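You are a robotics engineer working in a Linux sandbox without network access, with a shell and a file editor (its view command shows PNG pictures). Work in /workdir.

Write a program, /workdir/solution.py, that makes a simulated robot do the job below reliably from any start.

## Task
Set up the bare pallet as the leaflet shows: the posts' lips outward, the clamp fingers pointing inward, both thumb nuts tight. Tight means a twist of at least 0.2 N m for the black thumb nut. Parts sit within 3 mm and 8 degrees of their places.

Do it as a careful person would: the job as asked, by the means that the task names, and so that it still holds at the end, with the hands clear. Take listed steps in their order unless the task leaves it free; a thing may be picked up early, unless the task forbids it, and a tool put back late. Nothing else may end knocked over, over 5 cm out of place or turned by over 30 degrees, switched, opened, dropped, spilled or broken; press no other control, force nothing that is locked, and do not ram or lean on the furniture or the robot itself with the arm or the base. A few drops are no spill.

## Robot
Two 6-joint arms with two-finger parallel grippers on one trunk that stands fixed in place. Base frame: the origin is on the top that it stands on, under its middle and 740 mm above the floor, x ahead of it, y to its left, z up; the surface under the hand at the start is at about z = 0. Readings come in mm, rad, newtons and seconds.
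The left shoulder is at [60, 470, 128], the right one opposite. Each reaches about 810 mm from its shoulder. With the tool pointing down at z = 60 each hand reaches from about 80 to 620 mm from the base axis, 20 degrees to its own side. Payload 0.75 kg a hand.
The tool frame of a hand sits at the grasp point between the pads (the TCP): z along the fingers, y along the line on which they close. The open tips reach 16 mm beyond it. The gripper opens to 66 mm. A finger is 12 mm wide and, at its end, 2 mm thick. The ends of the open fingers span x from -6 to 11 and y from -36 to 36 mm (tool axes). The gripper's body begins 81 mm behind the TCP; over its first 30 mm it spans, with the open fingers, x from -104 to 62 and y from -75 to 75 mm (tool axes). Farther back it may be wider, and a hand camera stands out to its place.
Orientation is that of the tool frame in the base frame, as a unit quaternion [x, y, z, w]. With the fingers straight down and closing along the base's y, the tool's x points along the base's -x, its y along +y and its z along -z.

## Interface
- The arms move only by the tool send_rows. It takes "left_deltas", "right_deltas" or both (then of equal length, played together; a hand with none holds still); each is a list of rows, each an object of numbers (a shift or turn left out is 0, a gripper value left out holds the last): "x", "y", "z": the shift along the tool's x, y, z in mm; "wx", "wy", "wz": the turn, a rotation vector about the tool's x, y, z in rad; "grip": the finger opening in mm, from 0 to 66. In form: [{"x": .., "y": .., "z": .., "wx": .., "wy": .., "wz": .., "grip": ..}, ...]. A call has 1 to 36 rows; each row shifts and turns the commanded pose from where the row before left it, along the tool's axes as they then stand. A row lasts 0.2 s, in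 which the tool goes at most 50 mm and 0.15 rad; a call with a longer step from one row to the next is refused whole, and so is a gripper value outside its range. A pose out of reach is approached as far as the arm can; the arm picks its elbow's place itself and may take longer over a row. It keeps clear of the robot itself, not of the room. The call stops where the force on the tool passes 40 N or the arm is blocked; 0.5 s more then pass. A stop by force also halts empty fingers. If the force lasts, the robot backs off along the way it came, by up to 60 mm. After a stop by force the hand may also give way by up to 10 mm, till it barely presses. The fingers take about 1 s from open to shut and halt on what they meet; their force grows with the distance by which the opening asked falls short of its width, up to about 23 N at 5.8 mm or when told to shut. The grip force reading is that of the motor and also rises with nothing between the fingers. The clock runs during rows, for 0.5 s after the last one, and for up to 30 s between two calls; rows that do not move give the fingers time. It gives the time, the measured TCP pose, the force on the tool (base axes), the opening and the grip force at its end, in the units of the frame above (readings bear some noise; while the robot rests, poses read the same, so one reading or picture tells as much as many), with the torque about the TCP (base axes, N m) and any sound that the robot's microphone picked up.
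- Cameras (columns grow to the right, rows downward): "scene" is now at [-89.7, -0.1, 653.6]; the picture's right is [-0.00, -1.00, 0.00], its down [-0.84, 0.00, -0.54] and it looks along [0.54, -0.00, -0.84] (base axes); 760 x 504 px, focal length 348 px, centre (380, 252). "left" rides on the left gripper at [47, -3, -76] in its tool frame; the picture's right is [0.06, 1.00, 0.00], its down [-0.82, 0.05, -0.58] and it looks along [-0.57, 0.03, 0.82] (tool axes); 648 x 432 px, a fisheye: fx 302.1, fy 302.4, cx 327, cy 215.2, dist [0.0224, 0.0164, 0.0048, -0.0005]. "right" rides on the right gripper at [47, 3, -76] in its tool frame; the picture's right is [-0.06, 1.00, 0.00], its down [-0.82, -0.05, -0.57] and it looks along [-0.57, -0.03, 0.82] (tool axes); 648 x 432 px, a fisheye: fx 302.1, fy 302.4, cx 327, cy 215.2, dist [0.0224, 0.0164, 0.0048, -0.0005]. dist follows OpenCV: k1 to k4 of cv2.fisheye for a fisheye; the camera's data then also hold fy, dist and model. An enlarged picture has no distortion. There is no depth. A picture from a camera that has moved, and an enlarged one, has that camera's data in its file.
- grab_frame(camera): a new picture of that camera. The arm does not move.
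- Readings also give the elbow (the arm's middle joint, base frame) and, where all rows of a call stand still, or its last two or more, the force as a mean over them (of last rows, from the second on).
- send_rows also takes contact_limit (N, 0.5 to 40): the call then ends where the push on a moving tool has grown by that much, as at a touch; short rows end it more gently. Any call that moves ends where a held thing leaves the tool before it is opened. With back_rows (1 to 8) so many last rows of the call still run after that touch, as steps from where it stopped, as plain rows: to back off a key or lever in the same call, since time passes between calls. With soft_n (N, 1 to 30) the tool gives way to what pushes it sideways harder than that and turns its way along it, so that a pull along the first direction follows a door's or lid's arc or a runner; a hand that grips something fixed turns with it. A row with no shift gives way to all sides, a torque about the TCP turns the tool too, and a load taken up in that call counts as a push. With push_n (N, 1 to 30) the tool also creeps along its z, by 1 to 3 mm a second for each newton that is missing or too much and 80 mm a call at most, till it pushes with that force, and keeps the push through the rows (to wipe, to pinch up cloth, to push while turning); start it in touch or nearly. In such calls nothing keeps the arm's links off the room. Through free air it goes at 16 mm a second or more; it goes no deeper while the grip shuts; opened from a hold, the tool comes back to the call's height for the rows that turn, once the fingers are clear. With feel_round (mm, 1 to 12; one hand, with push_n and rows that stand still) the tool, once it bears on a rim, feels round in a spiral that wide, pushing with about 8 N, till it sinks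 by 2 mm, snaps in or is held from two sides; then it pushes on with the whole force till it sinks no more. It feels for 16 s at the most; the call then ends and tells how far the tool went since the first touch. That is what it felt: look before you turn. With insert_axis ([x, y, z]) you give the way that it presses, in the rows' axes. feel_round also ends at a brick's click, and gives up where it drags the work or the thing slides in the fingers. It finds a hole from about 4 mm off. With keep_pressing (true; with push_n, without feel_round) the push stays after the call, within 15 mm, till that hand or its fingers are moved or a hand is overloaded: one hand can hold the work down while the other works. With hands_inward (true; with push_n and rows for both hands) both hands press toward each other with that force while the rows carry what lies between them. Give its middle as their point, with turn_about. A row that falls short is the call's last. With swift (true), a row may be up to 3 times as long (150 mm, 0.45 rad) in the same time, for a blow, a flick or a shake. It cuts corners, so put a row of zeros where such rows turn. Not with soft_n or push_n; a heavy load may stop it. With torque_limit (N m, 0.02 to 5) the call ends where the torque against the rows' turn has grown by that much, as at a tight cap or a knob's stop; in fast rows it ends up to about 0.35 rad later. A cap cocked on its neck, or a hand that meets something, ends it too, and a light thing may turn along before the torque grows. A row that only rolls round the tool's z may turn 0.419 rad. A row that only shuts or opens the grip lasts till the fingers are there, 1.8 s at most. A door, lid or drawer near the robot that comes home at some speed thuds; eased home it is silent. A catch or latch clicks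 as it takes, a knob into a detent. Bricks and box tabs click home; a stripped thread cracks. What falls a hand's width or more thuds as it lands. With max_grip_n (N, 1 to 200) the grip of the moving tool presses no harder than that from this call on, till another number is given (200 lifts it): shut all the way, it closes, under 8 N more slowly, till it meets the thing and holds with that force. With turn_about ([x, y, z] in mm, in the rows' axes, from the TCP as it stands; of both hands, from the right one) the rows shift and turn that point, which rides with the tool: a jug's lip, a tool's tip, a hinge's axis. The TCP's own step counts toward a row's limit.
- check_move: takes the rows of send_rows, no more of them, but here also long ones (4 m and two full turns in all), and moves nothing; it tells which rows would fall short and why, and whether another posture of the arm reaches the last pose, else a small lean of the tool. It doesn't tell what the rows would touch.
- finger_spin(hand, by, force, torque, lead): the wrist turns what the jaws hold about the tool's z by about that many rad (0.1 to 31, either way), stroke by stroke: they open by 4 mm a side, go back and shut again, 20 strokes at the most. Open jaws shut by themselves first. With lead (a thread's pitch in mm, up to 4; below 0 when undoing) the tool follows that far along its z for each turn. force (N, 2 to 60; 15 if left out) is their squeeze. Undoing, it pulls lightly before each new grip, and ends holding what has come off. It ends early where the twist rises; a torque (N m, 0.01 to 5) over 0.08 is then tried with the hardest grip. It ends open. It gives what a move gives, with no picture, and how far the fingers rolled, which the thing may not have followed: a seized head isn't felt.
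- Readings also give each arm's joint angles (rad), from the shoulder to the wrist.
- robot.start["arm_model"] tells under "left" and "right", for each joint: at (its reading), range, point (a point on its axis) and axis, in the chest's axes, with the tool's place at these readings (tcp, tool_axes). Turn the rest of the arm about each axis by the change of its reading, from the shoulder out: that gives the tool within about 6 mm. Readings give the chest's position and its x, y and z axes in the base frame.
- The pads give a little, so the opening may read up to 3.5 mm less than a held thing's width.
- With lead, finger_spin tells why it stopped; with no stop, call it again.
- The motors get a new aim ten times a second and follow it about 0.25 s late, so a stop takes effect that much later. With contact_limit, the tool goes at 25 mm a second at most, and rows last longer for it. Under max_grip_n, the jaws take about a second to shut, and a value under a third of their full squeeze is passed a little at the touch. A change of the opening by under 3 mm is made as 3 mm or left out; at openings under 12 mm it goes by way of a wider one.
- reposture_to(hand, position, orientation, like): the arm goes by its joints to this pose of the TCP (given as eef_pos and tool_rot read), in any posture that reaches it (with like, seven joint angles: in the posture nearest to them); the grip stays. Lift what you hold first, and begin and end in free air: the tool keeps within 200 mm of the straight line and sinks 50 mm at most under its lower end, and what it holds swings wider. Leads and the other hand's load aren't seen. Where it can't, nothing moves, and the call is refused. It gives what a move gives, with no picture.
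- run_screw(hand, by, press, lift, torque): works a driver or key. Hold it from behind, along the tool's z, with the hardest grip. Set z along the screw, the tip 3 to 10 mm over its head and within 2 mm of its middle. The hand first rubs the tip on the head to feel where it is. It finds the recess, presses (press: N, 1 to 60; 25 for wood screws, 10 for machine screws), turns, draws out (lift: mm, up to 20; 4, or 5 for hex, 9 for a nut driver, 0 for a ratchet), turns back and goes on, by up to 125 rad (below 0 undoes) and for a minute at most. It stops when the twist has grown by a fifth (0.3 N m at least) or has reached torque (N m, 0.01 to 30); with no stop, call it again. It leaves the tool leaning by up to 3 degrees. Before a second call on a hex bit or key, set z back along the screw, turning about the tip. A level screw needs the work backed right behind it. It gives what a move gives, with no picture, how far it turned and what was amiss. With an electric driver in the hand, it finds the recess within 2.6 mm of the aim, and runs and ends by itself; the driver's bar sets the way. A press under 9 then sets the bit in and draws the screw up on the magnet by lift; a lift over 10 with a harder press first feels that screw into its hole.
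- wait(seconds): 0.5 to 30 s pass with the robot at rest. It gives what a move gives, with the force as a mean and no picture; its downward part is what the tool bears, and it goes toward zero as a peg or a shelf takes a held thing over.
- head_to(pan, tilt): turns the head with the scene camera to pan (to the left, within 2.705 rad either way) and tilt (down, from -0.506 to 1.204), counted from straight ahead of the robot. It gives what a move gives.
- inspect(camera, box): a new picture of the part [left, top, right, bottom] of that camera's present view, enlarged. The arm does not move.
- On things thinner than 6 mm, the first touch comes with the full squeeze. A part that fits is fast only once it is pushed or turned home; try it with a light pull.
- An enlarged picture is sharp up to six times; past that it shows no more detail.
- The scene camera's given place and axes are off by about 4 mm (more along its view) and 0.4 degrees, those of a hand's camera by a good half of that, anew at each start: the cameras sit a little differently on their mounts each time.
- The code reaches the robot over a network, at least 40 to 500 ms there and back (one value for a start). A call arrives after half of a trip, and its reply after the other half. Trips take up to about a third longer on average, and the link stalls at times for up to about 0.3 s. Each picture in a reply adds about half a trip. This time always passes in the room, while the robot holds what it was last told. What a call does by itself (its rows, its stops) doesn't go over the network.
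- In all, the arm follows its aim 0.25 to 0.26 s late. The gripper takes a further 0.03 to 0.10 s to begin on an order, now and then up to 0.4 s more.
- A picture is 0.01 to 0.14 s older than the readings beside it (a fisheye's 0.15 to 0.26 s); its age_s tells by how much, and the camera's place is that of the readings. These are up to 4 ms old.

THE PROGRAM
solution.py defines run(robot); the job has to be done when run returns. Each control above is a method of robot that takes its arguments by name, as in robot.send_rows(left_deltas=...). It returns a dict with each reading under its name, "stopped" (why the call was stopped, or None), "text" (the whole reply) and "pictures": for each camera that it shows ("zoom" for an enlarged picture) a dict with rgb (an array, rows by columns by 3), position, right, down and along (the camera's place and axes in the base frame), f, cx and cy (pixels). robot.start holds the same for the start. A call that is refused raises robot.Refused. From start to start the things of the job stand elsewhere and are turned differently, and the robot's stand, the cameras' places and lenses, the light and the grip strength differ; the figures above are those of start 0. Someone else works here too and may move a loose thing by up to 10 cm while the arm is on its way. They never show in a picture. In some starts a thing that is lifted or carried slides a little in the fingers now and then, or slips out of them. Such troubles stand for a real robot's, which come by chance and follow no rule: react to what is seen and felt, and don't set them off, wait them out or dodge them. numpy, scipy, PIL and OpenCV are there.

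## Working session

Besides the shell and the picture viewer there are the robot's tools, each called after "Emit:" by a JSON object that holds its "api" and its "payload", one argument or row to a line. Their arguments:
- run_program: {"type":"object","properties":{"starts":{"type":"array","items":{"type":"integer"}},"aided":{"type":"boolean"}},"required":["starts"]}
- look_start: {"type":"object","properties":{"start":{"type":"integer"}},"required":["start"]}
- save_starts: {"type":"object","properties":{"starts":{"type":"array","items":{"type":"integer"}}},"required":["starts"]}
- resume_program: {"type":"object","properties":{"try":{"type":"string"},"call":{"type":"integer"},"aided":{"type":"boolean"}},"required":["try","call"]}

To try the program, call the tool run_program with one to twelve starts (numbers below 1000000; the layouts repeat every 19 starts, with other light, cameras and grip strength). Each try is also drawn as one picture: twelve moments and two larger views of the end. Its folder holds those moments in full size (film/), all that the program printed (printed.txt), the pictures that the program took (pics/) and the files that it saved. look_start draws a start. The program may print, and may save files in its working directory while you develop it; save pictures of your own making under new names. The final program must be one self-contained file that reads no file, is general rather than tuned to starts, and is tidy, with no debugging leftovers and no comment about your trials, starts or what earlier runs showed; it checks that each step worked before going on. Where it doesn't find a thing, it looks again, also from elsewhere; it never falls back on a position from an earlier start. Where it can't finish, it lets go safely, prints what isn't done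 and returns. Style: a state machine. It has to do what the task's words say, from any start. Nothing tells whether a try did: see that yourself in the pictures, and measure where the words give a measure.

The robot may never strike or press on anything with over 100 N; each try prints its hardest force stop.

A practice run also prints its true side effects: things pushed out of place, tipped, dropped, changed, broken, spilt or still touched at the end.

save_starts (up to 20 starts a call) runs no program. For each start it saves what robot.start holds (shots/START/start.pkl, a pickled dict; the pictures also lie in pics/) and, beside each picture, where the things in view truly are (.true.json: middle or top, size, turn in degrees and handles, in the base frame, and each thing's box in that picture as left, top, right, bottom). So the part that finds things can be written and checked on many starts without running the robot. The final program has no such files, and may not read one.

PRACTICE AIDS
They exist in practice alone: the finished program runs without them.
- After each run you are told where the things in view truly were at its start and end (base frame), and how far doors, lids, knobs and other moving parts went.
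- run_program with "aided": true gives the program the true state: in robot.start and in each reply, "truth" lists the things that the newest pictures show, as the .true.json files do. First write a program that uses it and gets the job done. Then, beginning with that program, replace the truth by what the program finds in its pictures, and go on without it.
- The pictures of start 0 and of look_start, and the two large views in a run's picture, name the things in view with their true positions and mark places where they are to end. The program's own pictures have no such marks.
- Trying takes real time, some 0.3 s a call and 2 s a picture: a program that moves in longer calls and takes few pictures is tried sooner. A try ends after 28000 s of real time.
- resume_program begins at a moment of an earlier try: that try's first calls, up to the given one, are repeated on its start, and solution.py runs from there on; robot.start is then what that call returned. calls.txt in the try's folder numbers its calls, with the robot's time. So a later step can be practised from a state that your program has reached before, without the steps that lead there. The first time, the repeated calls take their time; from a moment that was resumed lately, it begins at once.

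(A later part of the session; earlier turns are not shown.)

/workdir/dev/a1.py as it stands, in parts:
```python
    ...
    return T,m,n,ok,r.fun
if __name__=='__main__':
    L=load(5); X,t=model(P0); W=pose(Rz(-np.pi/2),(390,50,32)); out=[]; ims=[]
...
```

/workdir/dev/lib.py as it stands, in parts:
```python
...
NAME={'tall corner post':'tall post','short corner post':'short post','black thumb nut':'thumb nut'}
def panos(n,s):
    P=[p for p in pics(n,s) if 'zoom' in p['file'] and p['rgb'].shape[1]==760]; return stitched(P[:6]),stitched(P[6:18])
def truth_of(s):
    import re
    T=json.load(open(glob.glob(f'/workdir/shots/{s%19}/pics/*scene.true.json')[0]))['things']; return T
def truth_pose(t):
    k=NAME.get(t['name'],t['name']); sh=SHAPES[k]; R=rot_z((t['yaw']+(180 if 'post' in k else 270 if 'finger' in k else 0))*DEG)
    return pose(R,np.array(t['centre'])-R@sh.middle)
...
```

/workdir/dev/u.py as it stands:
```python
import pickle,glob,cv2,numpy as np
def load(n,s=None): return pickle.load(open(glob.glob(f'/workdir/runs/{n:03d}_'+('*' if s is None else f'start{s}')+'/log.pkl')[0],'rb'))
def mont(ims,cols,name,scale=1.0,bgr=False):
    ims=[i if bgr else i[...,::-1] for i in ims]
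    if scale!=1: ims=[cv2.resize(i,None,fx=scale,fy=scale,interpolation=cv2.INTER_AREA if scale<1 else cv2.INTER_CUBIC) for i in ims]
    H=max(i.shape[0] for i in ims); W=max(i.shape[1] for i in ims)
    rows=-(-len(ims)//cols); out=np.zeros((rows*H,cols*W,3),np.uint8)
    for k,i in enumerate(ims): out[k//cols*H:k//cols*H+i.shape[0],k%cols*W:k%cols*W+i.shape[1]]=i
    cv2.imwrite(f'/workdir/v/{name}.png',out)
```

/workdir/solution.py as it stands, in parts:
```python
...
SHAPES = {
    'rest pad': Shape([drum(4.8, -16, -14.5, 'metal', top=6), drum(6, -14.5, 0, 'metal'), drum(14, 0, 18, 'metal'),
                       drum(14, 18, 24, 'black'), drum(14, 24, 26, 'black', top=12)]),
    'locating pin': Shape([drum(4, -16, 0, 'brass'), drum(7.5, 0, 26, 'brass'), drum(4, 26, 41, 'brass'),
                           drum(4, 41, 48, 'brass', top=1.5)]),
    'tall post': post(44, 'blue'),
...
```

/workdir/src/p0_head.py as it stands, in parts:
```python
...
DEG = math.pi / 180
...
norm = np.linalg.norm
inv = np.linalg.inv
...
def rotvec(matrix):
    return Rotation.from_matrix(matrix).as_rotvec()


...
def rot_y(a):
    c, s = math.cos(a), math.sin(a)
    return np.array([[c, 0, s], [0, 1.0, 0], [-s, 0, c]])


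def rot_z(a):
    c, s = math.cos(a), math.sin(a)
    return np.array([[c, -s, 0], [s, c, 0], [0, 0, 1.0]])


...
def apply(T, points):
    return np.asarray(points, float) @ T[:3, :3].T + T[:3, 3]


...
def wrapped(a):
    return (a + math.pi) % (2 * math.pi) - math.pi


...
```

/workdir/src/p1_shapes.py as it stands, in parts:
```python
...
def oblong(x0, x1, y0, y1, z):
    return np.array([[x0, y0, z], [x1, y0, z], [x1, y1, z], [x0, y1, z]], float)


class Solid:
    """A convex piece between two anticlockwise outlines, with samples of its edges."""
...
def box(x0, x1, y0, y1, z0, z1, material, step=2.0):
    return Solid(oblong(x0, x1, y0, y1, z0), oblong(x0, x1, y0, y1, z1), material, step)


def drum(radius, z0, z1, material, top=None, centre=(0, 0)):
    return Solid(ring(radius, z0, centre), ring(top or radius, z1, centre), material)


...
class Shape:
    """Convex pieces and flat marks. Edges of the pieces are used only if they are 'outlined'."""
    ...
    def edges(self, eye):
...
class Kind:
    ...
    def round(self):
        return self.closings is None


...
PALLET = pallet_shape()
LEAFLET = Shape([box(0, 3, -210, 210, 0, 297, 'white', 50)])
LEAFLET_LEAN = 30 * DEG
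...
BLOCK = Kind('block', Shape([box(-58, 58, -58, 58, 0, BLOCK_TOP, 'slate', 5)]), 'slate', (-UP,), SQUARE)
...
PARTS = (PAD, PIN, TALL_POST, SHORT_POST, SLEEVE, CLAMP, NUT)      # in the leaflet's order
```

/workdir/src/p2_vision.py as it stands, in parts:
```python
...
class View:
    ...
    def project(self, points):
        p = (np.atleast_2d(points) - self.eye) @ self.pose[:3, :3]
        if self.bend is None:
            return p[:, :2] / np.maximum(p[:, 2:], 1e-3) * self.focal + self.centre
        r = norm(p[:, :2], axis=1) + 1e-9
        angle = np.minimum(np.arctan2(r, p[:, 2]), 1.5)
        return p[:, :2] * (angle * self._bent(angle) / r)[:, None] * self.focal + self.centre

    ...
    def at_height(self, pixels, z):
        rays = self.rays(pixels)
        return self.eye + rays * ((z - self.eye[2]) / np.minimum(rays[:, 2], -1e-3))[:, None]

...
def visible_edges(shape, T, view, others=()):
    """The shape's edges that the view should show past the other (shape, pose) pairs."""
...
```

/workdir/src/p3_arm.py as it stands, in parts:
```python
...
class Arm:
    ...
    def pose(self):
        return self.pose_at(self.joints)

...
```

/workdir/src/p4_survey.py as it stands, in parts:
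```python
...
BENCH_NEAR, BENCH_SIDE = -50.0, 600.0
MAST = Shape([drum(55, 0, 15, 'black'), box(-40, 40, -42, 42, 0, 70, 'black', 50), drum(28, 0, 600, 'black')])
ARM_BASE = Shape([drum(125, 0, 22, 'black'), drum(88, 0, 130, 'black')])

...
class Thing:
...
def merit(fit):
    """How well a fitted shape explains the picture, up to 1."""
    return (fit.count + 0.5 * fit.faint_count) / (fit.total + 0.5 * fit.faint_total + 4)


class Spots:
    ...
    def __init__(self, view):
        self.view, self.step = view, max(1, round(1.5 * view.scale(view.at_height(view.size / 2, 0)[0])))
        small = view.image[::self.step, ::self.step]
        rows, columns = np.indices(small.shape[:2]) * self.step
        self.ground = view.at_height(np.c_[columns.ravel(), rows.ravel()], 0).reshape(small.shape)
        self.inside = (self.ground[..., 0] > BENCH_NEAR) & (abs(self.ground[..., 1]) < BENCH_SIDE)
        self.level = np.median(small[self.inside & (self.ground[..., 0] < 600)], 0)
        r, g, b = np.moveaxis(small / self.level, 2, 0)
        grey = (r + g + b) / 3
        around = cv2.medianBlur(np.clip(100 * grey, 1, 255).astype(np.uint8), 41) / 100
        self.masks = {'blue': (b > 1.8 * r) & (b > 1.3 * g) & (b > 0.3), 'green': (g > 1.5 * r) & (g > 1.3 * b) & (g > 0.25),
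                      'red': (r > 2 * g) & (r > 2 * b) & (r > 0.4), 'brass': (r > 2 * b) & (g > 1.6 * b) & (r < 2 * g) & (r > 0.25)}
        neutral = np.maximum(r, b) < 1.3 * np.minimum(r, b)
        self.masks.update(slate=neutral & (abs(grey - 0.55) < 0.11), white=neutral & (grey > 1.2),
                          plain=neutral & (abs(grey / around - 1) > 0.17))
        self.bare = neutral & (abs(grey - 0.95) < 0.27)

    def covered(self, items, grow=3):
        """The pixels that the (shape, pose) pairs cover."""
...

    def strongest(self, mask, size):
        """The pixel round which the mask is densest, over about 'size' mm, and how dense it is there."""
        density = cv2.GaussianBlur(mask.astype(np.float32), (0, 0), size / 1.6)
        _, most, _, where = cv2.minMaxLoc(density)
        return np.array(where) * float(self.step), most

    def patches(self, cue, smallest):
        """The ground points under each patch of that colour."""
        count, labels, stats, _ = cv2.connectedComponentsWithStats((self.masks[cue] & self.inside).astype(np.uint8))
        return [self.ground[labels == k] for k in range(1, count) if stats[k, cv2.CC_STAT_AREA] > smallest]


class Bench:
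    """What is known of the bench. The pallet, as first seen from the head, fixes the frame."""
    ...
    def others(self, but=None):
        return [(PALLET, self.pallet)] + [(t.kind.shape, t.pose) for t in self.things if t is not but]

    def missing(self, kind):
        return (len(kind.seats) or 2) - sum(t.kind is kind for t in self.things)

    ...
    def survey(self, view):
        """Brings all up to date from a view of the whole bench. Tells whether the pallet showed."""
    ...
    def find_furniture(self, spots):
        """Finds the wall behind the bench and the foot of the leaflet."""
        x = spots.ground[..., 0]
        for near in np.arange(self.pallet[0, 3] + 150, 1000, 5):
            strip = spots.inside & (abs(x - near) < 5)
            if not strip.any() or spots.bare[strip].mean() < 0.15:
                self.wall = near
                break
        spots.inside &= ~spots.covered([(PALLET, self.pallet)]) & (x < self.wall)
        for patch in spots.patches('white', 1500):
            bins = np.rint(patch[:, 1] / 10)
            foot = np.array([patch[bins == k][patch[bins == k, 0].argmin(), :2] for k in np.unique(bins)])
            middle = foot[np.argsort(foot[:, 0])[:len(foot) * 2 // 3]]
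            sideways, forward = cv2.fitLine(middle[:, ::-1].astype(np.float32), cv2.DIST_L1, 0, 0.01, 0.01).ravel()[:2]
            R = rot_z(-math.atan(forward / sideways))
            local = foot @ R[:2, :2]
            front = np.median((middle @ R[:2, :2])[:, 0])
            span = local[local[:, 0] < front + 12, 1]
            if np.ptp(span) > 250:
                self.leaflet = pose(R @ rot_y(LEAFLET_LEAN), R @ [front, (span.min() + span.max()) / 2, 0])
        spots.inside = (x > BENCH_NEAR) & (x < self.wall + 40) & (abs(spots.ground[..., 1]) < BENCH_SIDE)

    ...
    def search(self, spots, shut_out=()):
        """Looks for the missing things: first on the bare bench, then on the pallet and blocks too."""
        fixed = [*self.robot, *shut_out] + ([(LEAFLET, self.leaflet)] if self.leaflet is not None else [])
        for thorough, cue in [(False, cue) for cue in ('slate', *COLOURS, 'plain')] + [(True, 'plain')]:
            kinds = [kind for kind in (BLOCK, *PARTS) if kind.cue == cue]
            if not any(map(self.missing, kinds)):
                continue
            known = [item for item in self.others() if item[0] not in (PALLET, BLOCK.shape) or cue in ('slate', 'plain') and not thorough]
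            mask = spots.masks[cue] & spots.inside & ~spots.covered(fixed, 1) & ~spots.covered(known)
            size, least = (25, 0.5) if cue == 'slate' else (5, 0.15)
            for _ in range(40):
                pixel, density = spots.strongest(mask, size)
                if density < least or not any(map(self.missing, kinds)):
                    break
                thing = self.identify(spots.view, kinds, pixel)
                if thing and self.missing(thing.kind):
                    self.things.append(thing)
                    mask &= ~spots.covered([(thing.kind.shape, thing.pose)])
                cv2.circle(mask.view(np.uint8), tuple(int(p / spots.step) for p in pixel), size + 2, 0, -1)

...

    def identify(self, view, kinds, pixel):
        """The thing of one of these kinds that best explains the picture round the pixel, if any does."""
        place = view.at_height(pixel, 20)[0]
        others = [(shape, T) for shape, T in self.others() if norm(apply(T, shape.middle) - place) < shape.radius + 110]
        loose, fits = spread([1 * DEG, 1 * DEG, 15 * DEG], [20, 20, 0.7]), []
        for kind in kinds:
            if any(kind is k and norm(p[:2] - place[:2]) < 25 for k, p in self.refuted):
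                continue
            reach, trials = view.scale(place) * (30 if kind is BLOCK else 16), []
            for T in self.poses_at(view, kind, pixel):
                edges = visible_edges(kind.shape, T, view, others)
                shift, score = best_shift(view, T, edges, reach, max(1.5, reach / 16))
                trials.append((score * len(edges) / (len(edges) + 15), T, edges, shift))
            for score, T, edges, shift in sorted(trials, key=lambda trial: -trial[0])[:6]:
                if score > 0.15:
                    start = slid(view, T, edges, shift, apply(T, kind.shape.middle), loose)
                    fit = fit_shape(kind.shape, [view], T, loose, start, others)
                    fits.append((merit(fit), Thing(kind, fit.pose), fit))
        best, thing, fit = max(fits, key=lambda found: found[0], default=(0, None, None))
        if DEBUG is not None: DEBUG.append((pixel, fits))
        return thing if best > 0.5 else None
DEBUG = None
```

```bash
cd /workdir/dev; python3 - <<'E'
p='/workdir/src/p4_survey.py'; s=open(p).read()
s=s.replace("spots.inside &= ~spots.covered([(PALLET, self.pallet)]) & (x < self.wall)","spots.inside &= ~spots.covered([(PALLET, self.pallet)]) & (x > self.pallet[0, 3]) & (x < self.wall)")
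s=s.replace("""        self.bare = neutral & (abs(grey - 0.95) < 0.27)
""","""        self.masks.update(black=neutral & (grey < 0.52), metal=neutral & (grey > 0.42))
        self.bare = neutral & (abs(grey - 0.95) < 0.27)
""")
s=s.replace('''    def strongest(self''','''    def agreement(self, shape, T):
        """The share of the shape's picture that has its material's colour, for the worst material."""
        outlines = [np.rint(self.view.project(apply(T, s.corners)) / self.step).astype(np.int32) for s in shape.solids]
        low = np.maximum(np.vstack(outlines).min(0), 0)
        high = np.minimum(np.vstack(outlines).max(0) + 1, self.inside.shape[::-1])
        if (high <= low).any():
            return 0.0
        materials = sorted({solid.material for solid in shape.solids})
        labels = np.zeros((high - low)[::-1], np.uint8)
        for k in np.argsort([-norm(apply(T, solid.middle) - self.view.eye) for solid in shape.solids]):
            cv2.fillConvexPoly(labels, cv2.convexHull(outlines[k] - low), 1 + materials.index(shape.solids[k].material))
        shares = []
        for k, material in enumerate(materials):
            core = cv2.erode((labels == k + 1).astype(np.uint8), np.ones((3, 3), np.uint8), borderValue=0) > 0
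            shares.append((self.masks[material][low[1]:high[1], low[0]:high[0]][core].sum() + 5) / (core.sum() + 5))
        return min(shares)

    def strongest(self''')
s=s.replace("thing = self.identify(spots.view, kinds, pixel)","thing = self.identify(spots, kinds, pixel)")
s=s.replace("""    def identify(self, view, kinds, pixel):
        \"\"\"The thing of one of these kinds that best explains the picture round the pixel, if any does.\"\"\"
        place = view.at_height(pixel, 20)[0]""","""    def identify(self, spots, kinds, pixel):
        \"\"\"The thing of one of these kinds that best explains the picture round the pixel, if any does.\"\"\"
        view = spots.view
        place = view.at_height(pixel, 20)[0]""")
s=s.replace("fits.append((merit(fit), Thing(kind, fit.pose), fit))","""shown = (fit.total + fit.faint_total) / len(visible_edges(kind.shape, fit.pose, view) or [1])
                    worth = merit(fit) * min(1, shown / 0.6) * min(1, spots.agreement(kind.shape, fit.pose) / 0.8)
                    fits.append((worth, Thing(kind, fit.pose), fit))""")
open(p,'w').write(s)
E
cat > c6.py <<'E'
import lib,sys
from lib import *
def draw(v,B,extra=()):
    im=np.clip(v.image,0,255).astype('u1').copy()
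    for sh,T in B.others()+B.robot+[(LEAFLET,B.leaflet)]*(B.leaflet is not None):
        e=sh.edges(apply(inv(T),v.eye))
        for p in v.project(apply(T,e.points)): 
            if abs(p).max()<5000: cv2.circle(im,(int(p[0]*16),int(p[1]*16)),14,(255,0,255),-1,cv2.LINE_AA,4)
    for p in v.project([[B.wall,y,0] for y in range(-600,600,20)]): cv2.circle(im,(int(p[0]),int(p[1])),2,(0,255,0),-1)
    for px,m in extra: cv2.putText(im,'%.2f'%m,(int(px[0])+12,int(px[1])),0,.6,(255,255,0) if m>.5 else (0,255,255),2)
    return im
if __name__=='__main__':
  ims=[]
  for s in map(int,sys.argv[1:]):
    v,_=panos(19,s); B=Bench([(60,470,128),(60,-470,128)]); lib.DEBUG=[]
    t=time.time(); ok=B.survey(v); t=time.time()-t
    print('START',s,ok,'%.1fs'%t,len(lib.DEBUG),'seeds; wall',round(B.wall),'leaf',None if B.leaflet is None else B.leaflet[:2,3].round(),'missing',[k.name for k in (BLOCK,*PARTS) if B.missing(k)])
    T=truth_of(s); off=np.median([th.middle-min(T,key=lambda t:norm(np.array(t['centre'])-th.middle))['centre'] for th in B.things],0); n=0; ex=[]; errs=[]
    for px,fits in lib.DEBUG:
        if not fits: ex.append((px,0)); continue
        fits=sorted(fits,key=lambda f:-f[0]); m,th,f=fits[0]; ex.append((px,m))
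        if th.kind is BLOCK and m>.6: continue
        tt=min(T,key=lambda t:norm(np.array(t['centre'])-th.middle)); d=th.middle-tt['centre']-off; k=NAME.get(tt['name'],tt['name'])
        dy=wrapped(math.atan2(th.pose[1,0],th.pose[0,0])-math.atan2(*truth_pose(tt)[1::-1,0]))/DEG if k in SHAPES and not th.kind.round and not tt['tilt'] else 0
        riv=[g for g in fits if g[1].kind is not th.kind or (norm(rotvec(g[1].pose[:3,:3].T@th.pose[:3,:3]))>.5 and not (th.kind.round and g[1].pose[:3,2]@th.pose[:3,2]>.9))]
        good=k==th.kind.name and norm(d)<6 and abs(dy)<10 and (th.pose[2,2]>.9)==(not tt['tilt'])
        if good: errs.append(norm(d))
        if (not good and m>.4) or good and (m<.62 or (riv and riv[0][0]>m-.03)):
            n+=1
            if n<6: print('  ','ok ' if good else 'BAD',px,th.kind.name,'%.2f'%m,'%d/%d %d/%d'%(f.count,f.total,f.faint_count,f.faint_total),'up %.1f'%th.pose[2,2],k,d.round(),round(dy),'| rival','%s %.2f up %.1f'%(riv[0][1].kind.name,riv[0][0],riv[0][1].pose[2,2]) if riv else '')
    print('   off',off,'max err %.1f'%max(errs))
    ims.append(draw(v,B,ex))
  mont(ims[:4],min(2,len(ims)),'t0',1 if len(ims)==1 else .5)
E
python3 c6.py 23
```

```text
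START 23 True 71.2s 89 seeds; wall 800 leaf [557. 155.] missing ['clamp finger', 'thumb nut']
   BAD [1400.  196.] rest pad 0.41 19/46 91/216 up 0.0 spacer sleeve [-5.  3. -4.] 0 | rival spacer sleeve 0.39 up -0.0
   BAD [586. 186.] spacer sleeve 0.43 13/20 35/95 up -0.0 short post [ 13. -53. -18.] 0 | rival rest pad 0.37 up -0.0
   BAD [926. 904.] spacer sleeve 0.54 8/20 63/95 up -0.0 rest pad [-133.  -31.  -11.] 0 | rival spacer sleeve 0.54 up 0.0
   BAD [1940.  940.] spacer sleeve 0.43 9/20 44/96 up 0.0 clamp finger [-368. -175.    4.] 0 | rival spacer sleeve 0.43 up -0.0
   BAD [1584.   22.] rest pad 0.54 5/5 107/200 up -0.0 spacer sleeve [ 247. -226.   -4.] 0 | rival rest pad 0.45 up -0.0
   off [-4.79  5.26 -0.24] max err 1.3
```

View /workdir/v/t0.png

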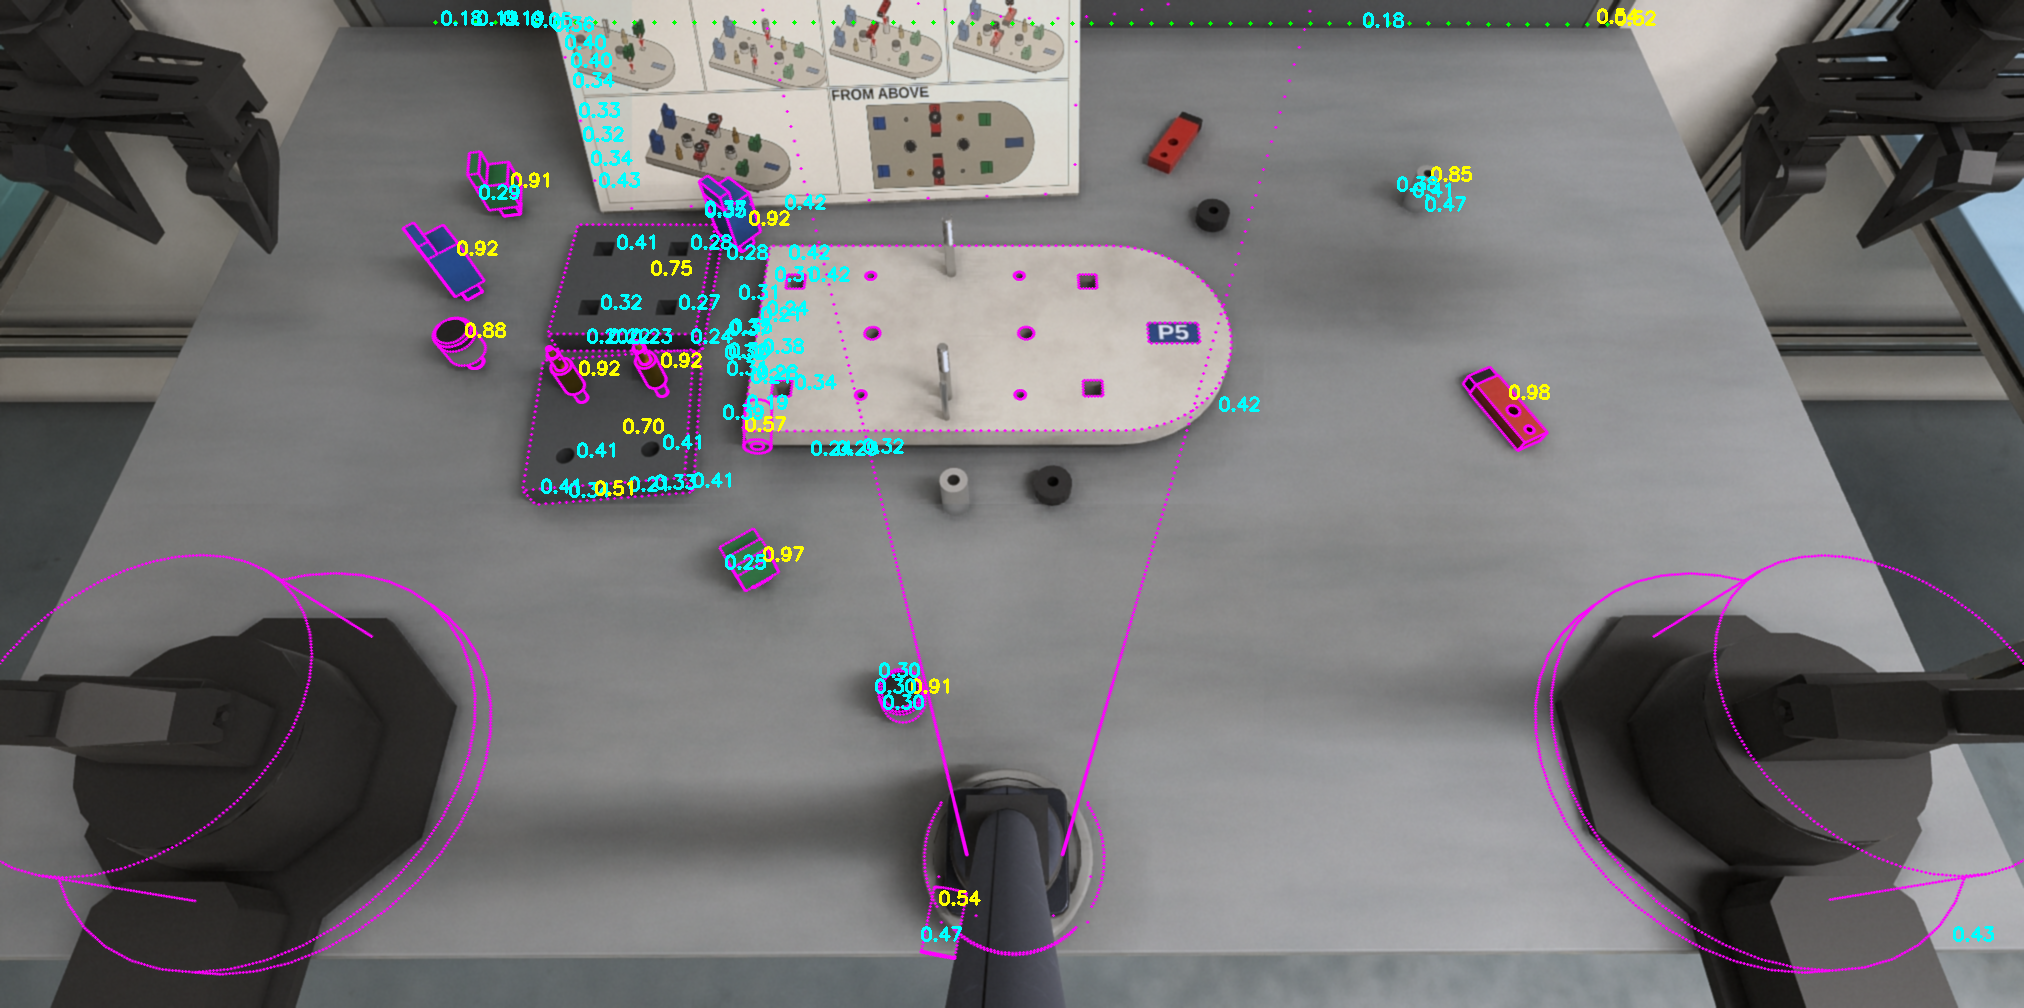

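```bash
cd /workdir/dev; python3 - <<'E'
p='/workdir/src/p4_survey.py'; s=open(p).read()
s=s.replace("""MAST = Shape([drum(55, 0, 15, 'black'), box(-40, 40, -42, 42, 0, 70, 'black', 50), drum(28, 0, 600, 'black')])""",
"""MAST = Shape([drum(62, 0, 15, 'black'), box(-42, 42, -42, 42, 0, 60, 'black', 50),
              Solid(oblong(-15, 35, -25, 25, 0), oblong(-150, -100, -25, 25, 400), 'black', 50)])""")
s=s.replace("drum(125, 0, 22, 'black'), drum(88, 0, 130, 'black')","drum(112, 0, 22, 'black'), drum(80, 0, 125, 'black')")
a=s.index("        for patch in spots.patches('white', 1500):"); b=s.index("        spots.inside = (x > BENCH_NEAR) & (x < self.wall + 40)")
s=s[:a]+'''        white = np.vstack(spots.patches('white', 250) or [np.zeros((0, 3))])[:, :2]
        bins = np.rint(white[:, 1] / 10)
        foot = np.array([white[bins == k][white[bins == k, 0].argmin()] for k in np.unique(bins)])
        if len(foot) > 25:
            nearest = foot[np.argsort(foot[:, 0])[:len(foot) * 2 // 3]]
            sideways, forward = cv2.fitLine(nearest[:, ::-1].astype(np.float32), cv2.DIST_L1, 0, 0.01, 0.01).ravel()[:2]
            R = rot_z(-math.atan(forward / sideways))
            foot, front = foot @ R[:2, :2], np.median(nearest @ R[:2, 0])
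            span = foot[abs(foot[:, 0] - front) < 12, 1]
            self.leaflet = pose(R @ rot_y(LEAFLET_LEAN), R @ [front, (span.min() + span.max()) / 2, 0])
'''+s[b:]
s=s.replace("(x < self.wall + 40)","(x < self.wall - 15)")
s=s.replace("size, least = (25, 0.5) if cue == 'slate' else (5, 0.15)","size, least = (25, 0.5) if cue == 'slate' else (8, 0.45) if thorough else (5, 0.15)")
s=s.replace("return thing if best > 0.5 else None","return thing if best > 0.6 else None")
s=s.replace("spots.covered(fixed, 1)","spots.covered(fixed, 2)")
open(p,'w').write(s)
p='/workdir/src/p1_shapes.py'; s=open(p).read()
s=s.replace("box(0, 3, -210, 210, 0, 297, 'white', 50)","box(0, 3, -218, 218, 0, 297, 'white', 50)")
open(p,'w').write(s)
E
python3 c6.py 19 20 21 22 23 24 25 26 27 28
```

```text
START 19 True 15.2s 25 seeds; wall 794 leaf [559. -35.] missing []
   BAD [1006.  276.] spacer sleeve 0.42 8/20 44/95 up -0.0 spacer sleeve [ 37. 128.  -8.] 0 | rival spacer sleeve 0.42 up 0.0
   BAD [492. 848.] spacer sleeve 0.54 10/20 57/95 up 0.0 pin block [-237.  146.   -1.] 0 | rival spacer sleeve 0.54 up -0.0
   BAD [270. 850.] spacer sleeve 0.53 10/20 56/96 up 0.0 pin block [-237.  319.   -1.] 0 | rival spacer sleeve 0.53 up -0.0
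   BAD [1756.  846.] spacer sleeve 0.54 10/20 58/96 up 0.0 spacer sleeve [-186. -284.   -8.] 0 | rival spacer sleeve 0.54 up -0.0
   off [-6.2  -1.19 -0.13] max err 0.7
START 20 True 9.9s 17 seeds; wall 790 leaf [591. -21.] missing []
   BAD [446. 872.] spacer sleeve 0.46 10/20 46/95 up 0.0 rest pad [-258.  111.  -11.] 0 | rival spacer sleeve 0.46 up -0.0
   off [-4.11 -5.41 -0.12] max err 4.3
START 21 True 13.9s 21 seeds; wall 748 leaf [535. -77.] missing []
   BAD [354. 412.] spacer sleeve 0.45 9/20 47/96 up -0.0 rest pad [ 76. 285. -11.] 0 | rival spacer sleeve 0.44 up 0.0
   BAD [412. 276.] rest pad 0.51 13/46 140/226 up 0.0 rest pad [251. 289.  -7.] 0 | rival spacer sleeve 0.51 up 1.0
   BAD [442. 212.] spacer sleeve 0.51 15/20 43/96 up 0.0 post block [159. 371.  -1.] 0 | rival spacer sleeve 0.51 up -0.0
   BAD [182. 886.] spacer sleeve 0.44 7/20 50/96 up -0.0 rest pad [-292.  274.  -11.] 0 | rival spacer sleeve 0.44 up 0.0
   off [-1.94  1.44 -0.15] max err 1.8
START 22 True 10.8s 16 seeds; wall 701 leaf [492.  -5.] missing []
   BAD [620. 538.] locating pin 0.88 107/111 87/114 up 1.0 locating pin [-7. -8. 16.] 0 | rival locating pin 0.32 up -0.0
   off [-4.32 -3.62 -0.14] max err 1.4
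START 23 True 26.3s 36 seeds; wall 800 leaf [557. 155.] missing []
   BAD [1400.  196.] rest pad 0.41 19/46 91/216 up 0.0 spacer sleeve [-6.  2. -4.] 0 | rival spacer sleeve 0.39 up -0.0
   BAD [1938.  938.] spacer sleeve 0.51 10/20 53/96 up 0.0 clamp finger [-368. -176.    4.] 0 | rival spacer sleeve 0.51 up -0.0
   BAD [910. 940.] spacer sleeve 0.54 10/20 57/95 up 0.0 rest pad [-140.  -22.  -11.] 0 | rival spacer sleeve 0.54 up -0.0
   BAD [732. 430.] spacer sleeve 0.57 15/20 26/51 up -0.0 locating pin [-34. -80. -28.] 0 | rival spacer sleeve 0.57 up 0.0
   off [-4.56  5.42 -0.18] max err 1.3
START 24 True 12.7s 19 seeds; wall 794 leaf [570.   5.] missing []
   BAD [400. 906.] spacer sleeve 0.53 10/20 56/95 up 0.0 pin block [-236.   77.   -1.] 0 | rival spacer sleeve 0.53 up -0.0
   BAD [1890.  908.] spacer sleeve 0.52 10/20 55/96 up 0.0 thumb nut [-215. -210.    2.] 0 | rival spacer sleeve 0.52 up -0.0
   off [-5.62 -3.24 -0.18] max err 1.3
START 25 True 12.1s 17 seeds; wall 751 leaf [545. -44.] missing []
   off [ 1.08  2.82 -0.14] max err 0.8
START 26 True 15.1s 20 seeds; wall 746 leaf [534.  75.] missing []
   BAD [1770.  348.] spacer sleeve 0.51 8/20 58/96 up 0.0 thumb nut [ -74. -367.    2.] 0 | rival spacer sleeve 0.51 up -0.0
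   BAD [1724.  234.] thumb nut 0.47 34/68 8/8 up 0.0 thumb nut [  50. -365.    6.] 0 | rival spacer sleeve 0.46 up -0.0
   off [-3.53  6.69 -0.26] max err 3.6
START 27 True 13.7s 21 seeds; wall 798 leaf [586.  25.] missing []
   BAD [408. 892.] spacer sleeve 0.48 10/20 48/95 up 0.0 rest pad [-213.  216.  -11.] 0 | rival spacer sleeve 0.48 up -0.0
   BAD [158. 896.] spacer sleeve 0.53 10/20 56/96 up 0.0 pin block [-347.  219.   -1.] 0 | rival spacer sleeve 0.53 up -0.0
   off [-1.3   3.24 -0.16] max err 1.1
START 28 True 11.5s 17 seeds; wall 811 leaf [592.   5.] missing []
   BAD [840. 470.] thumb nut 0.53 52/85 23/63 up -0.0 rest pad [ 9.  8. -7.] 0 | rival thumb nut 0.42 up 0.0
   off [ 6.57 -3.39 -0.19] max err 2.5
```

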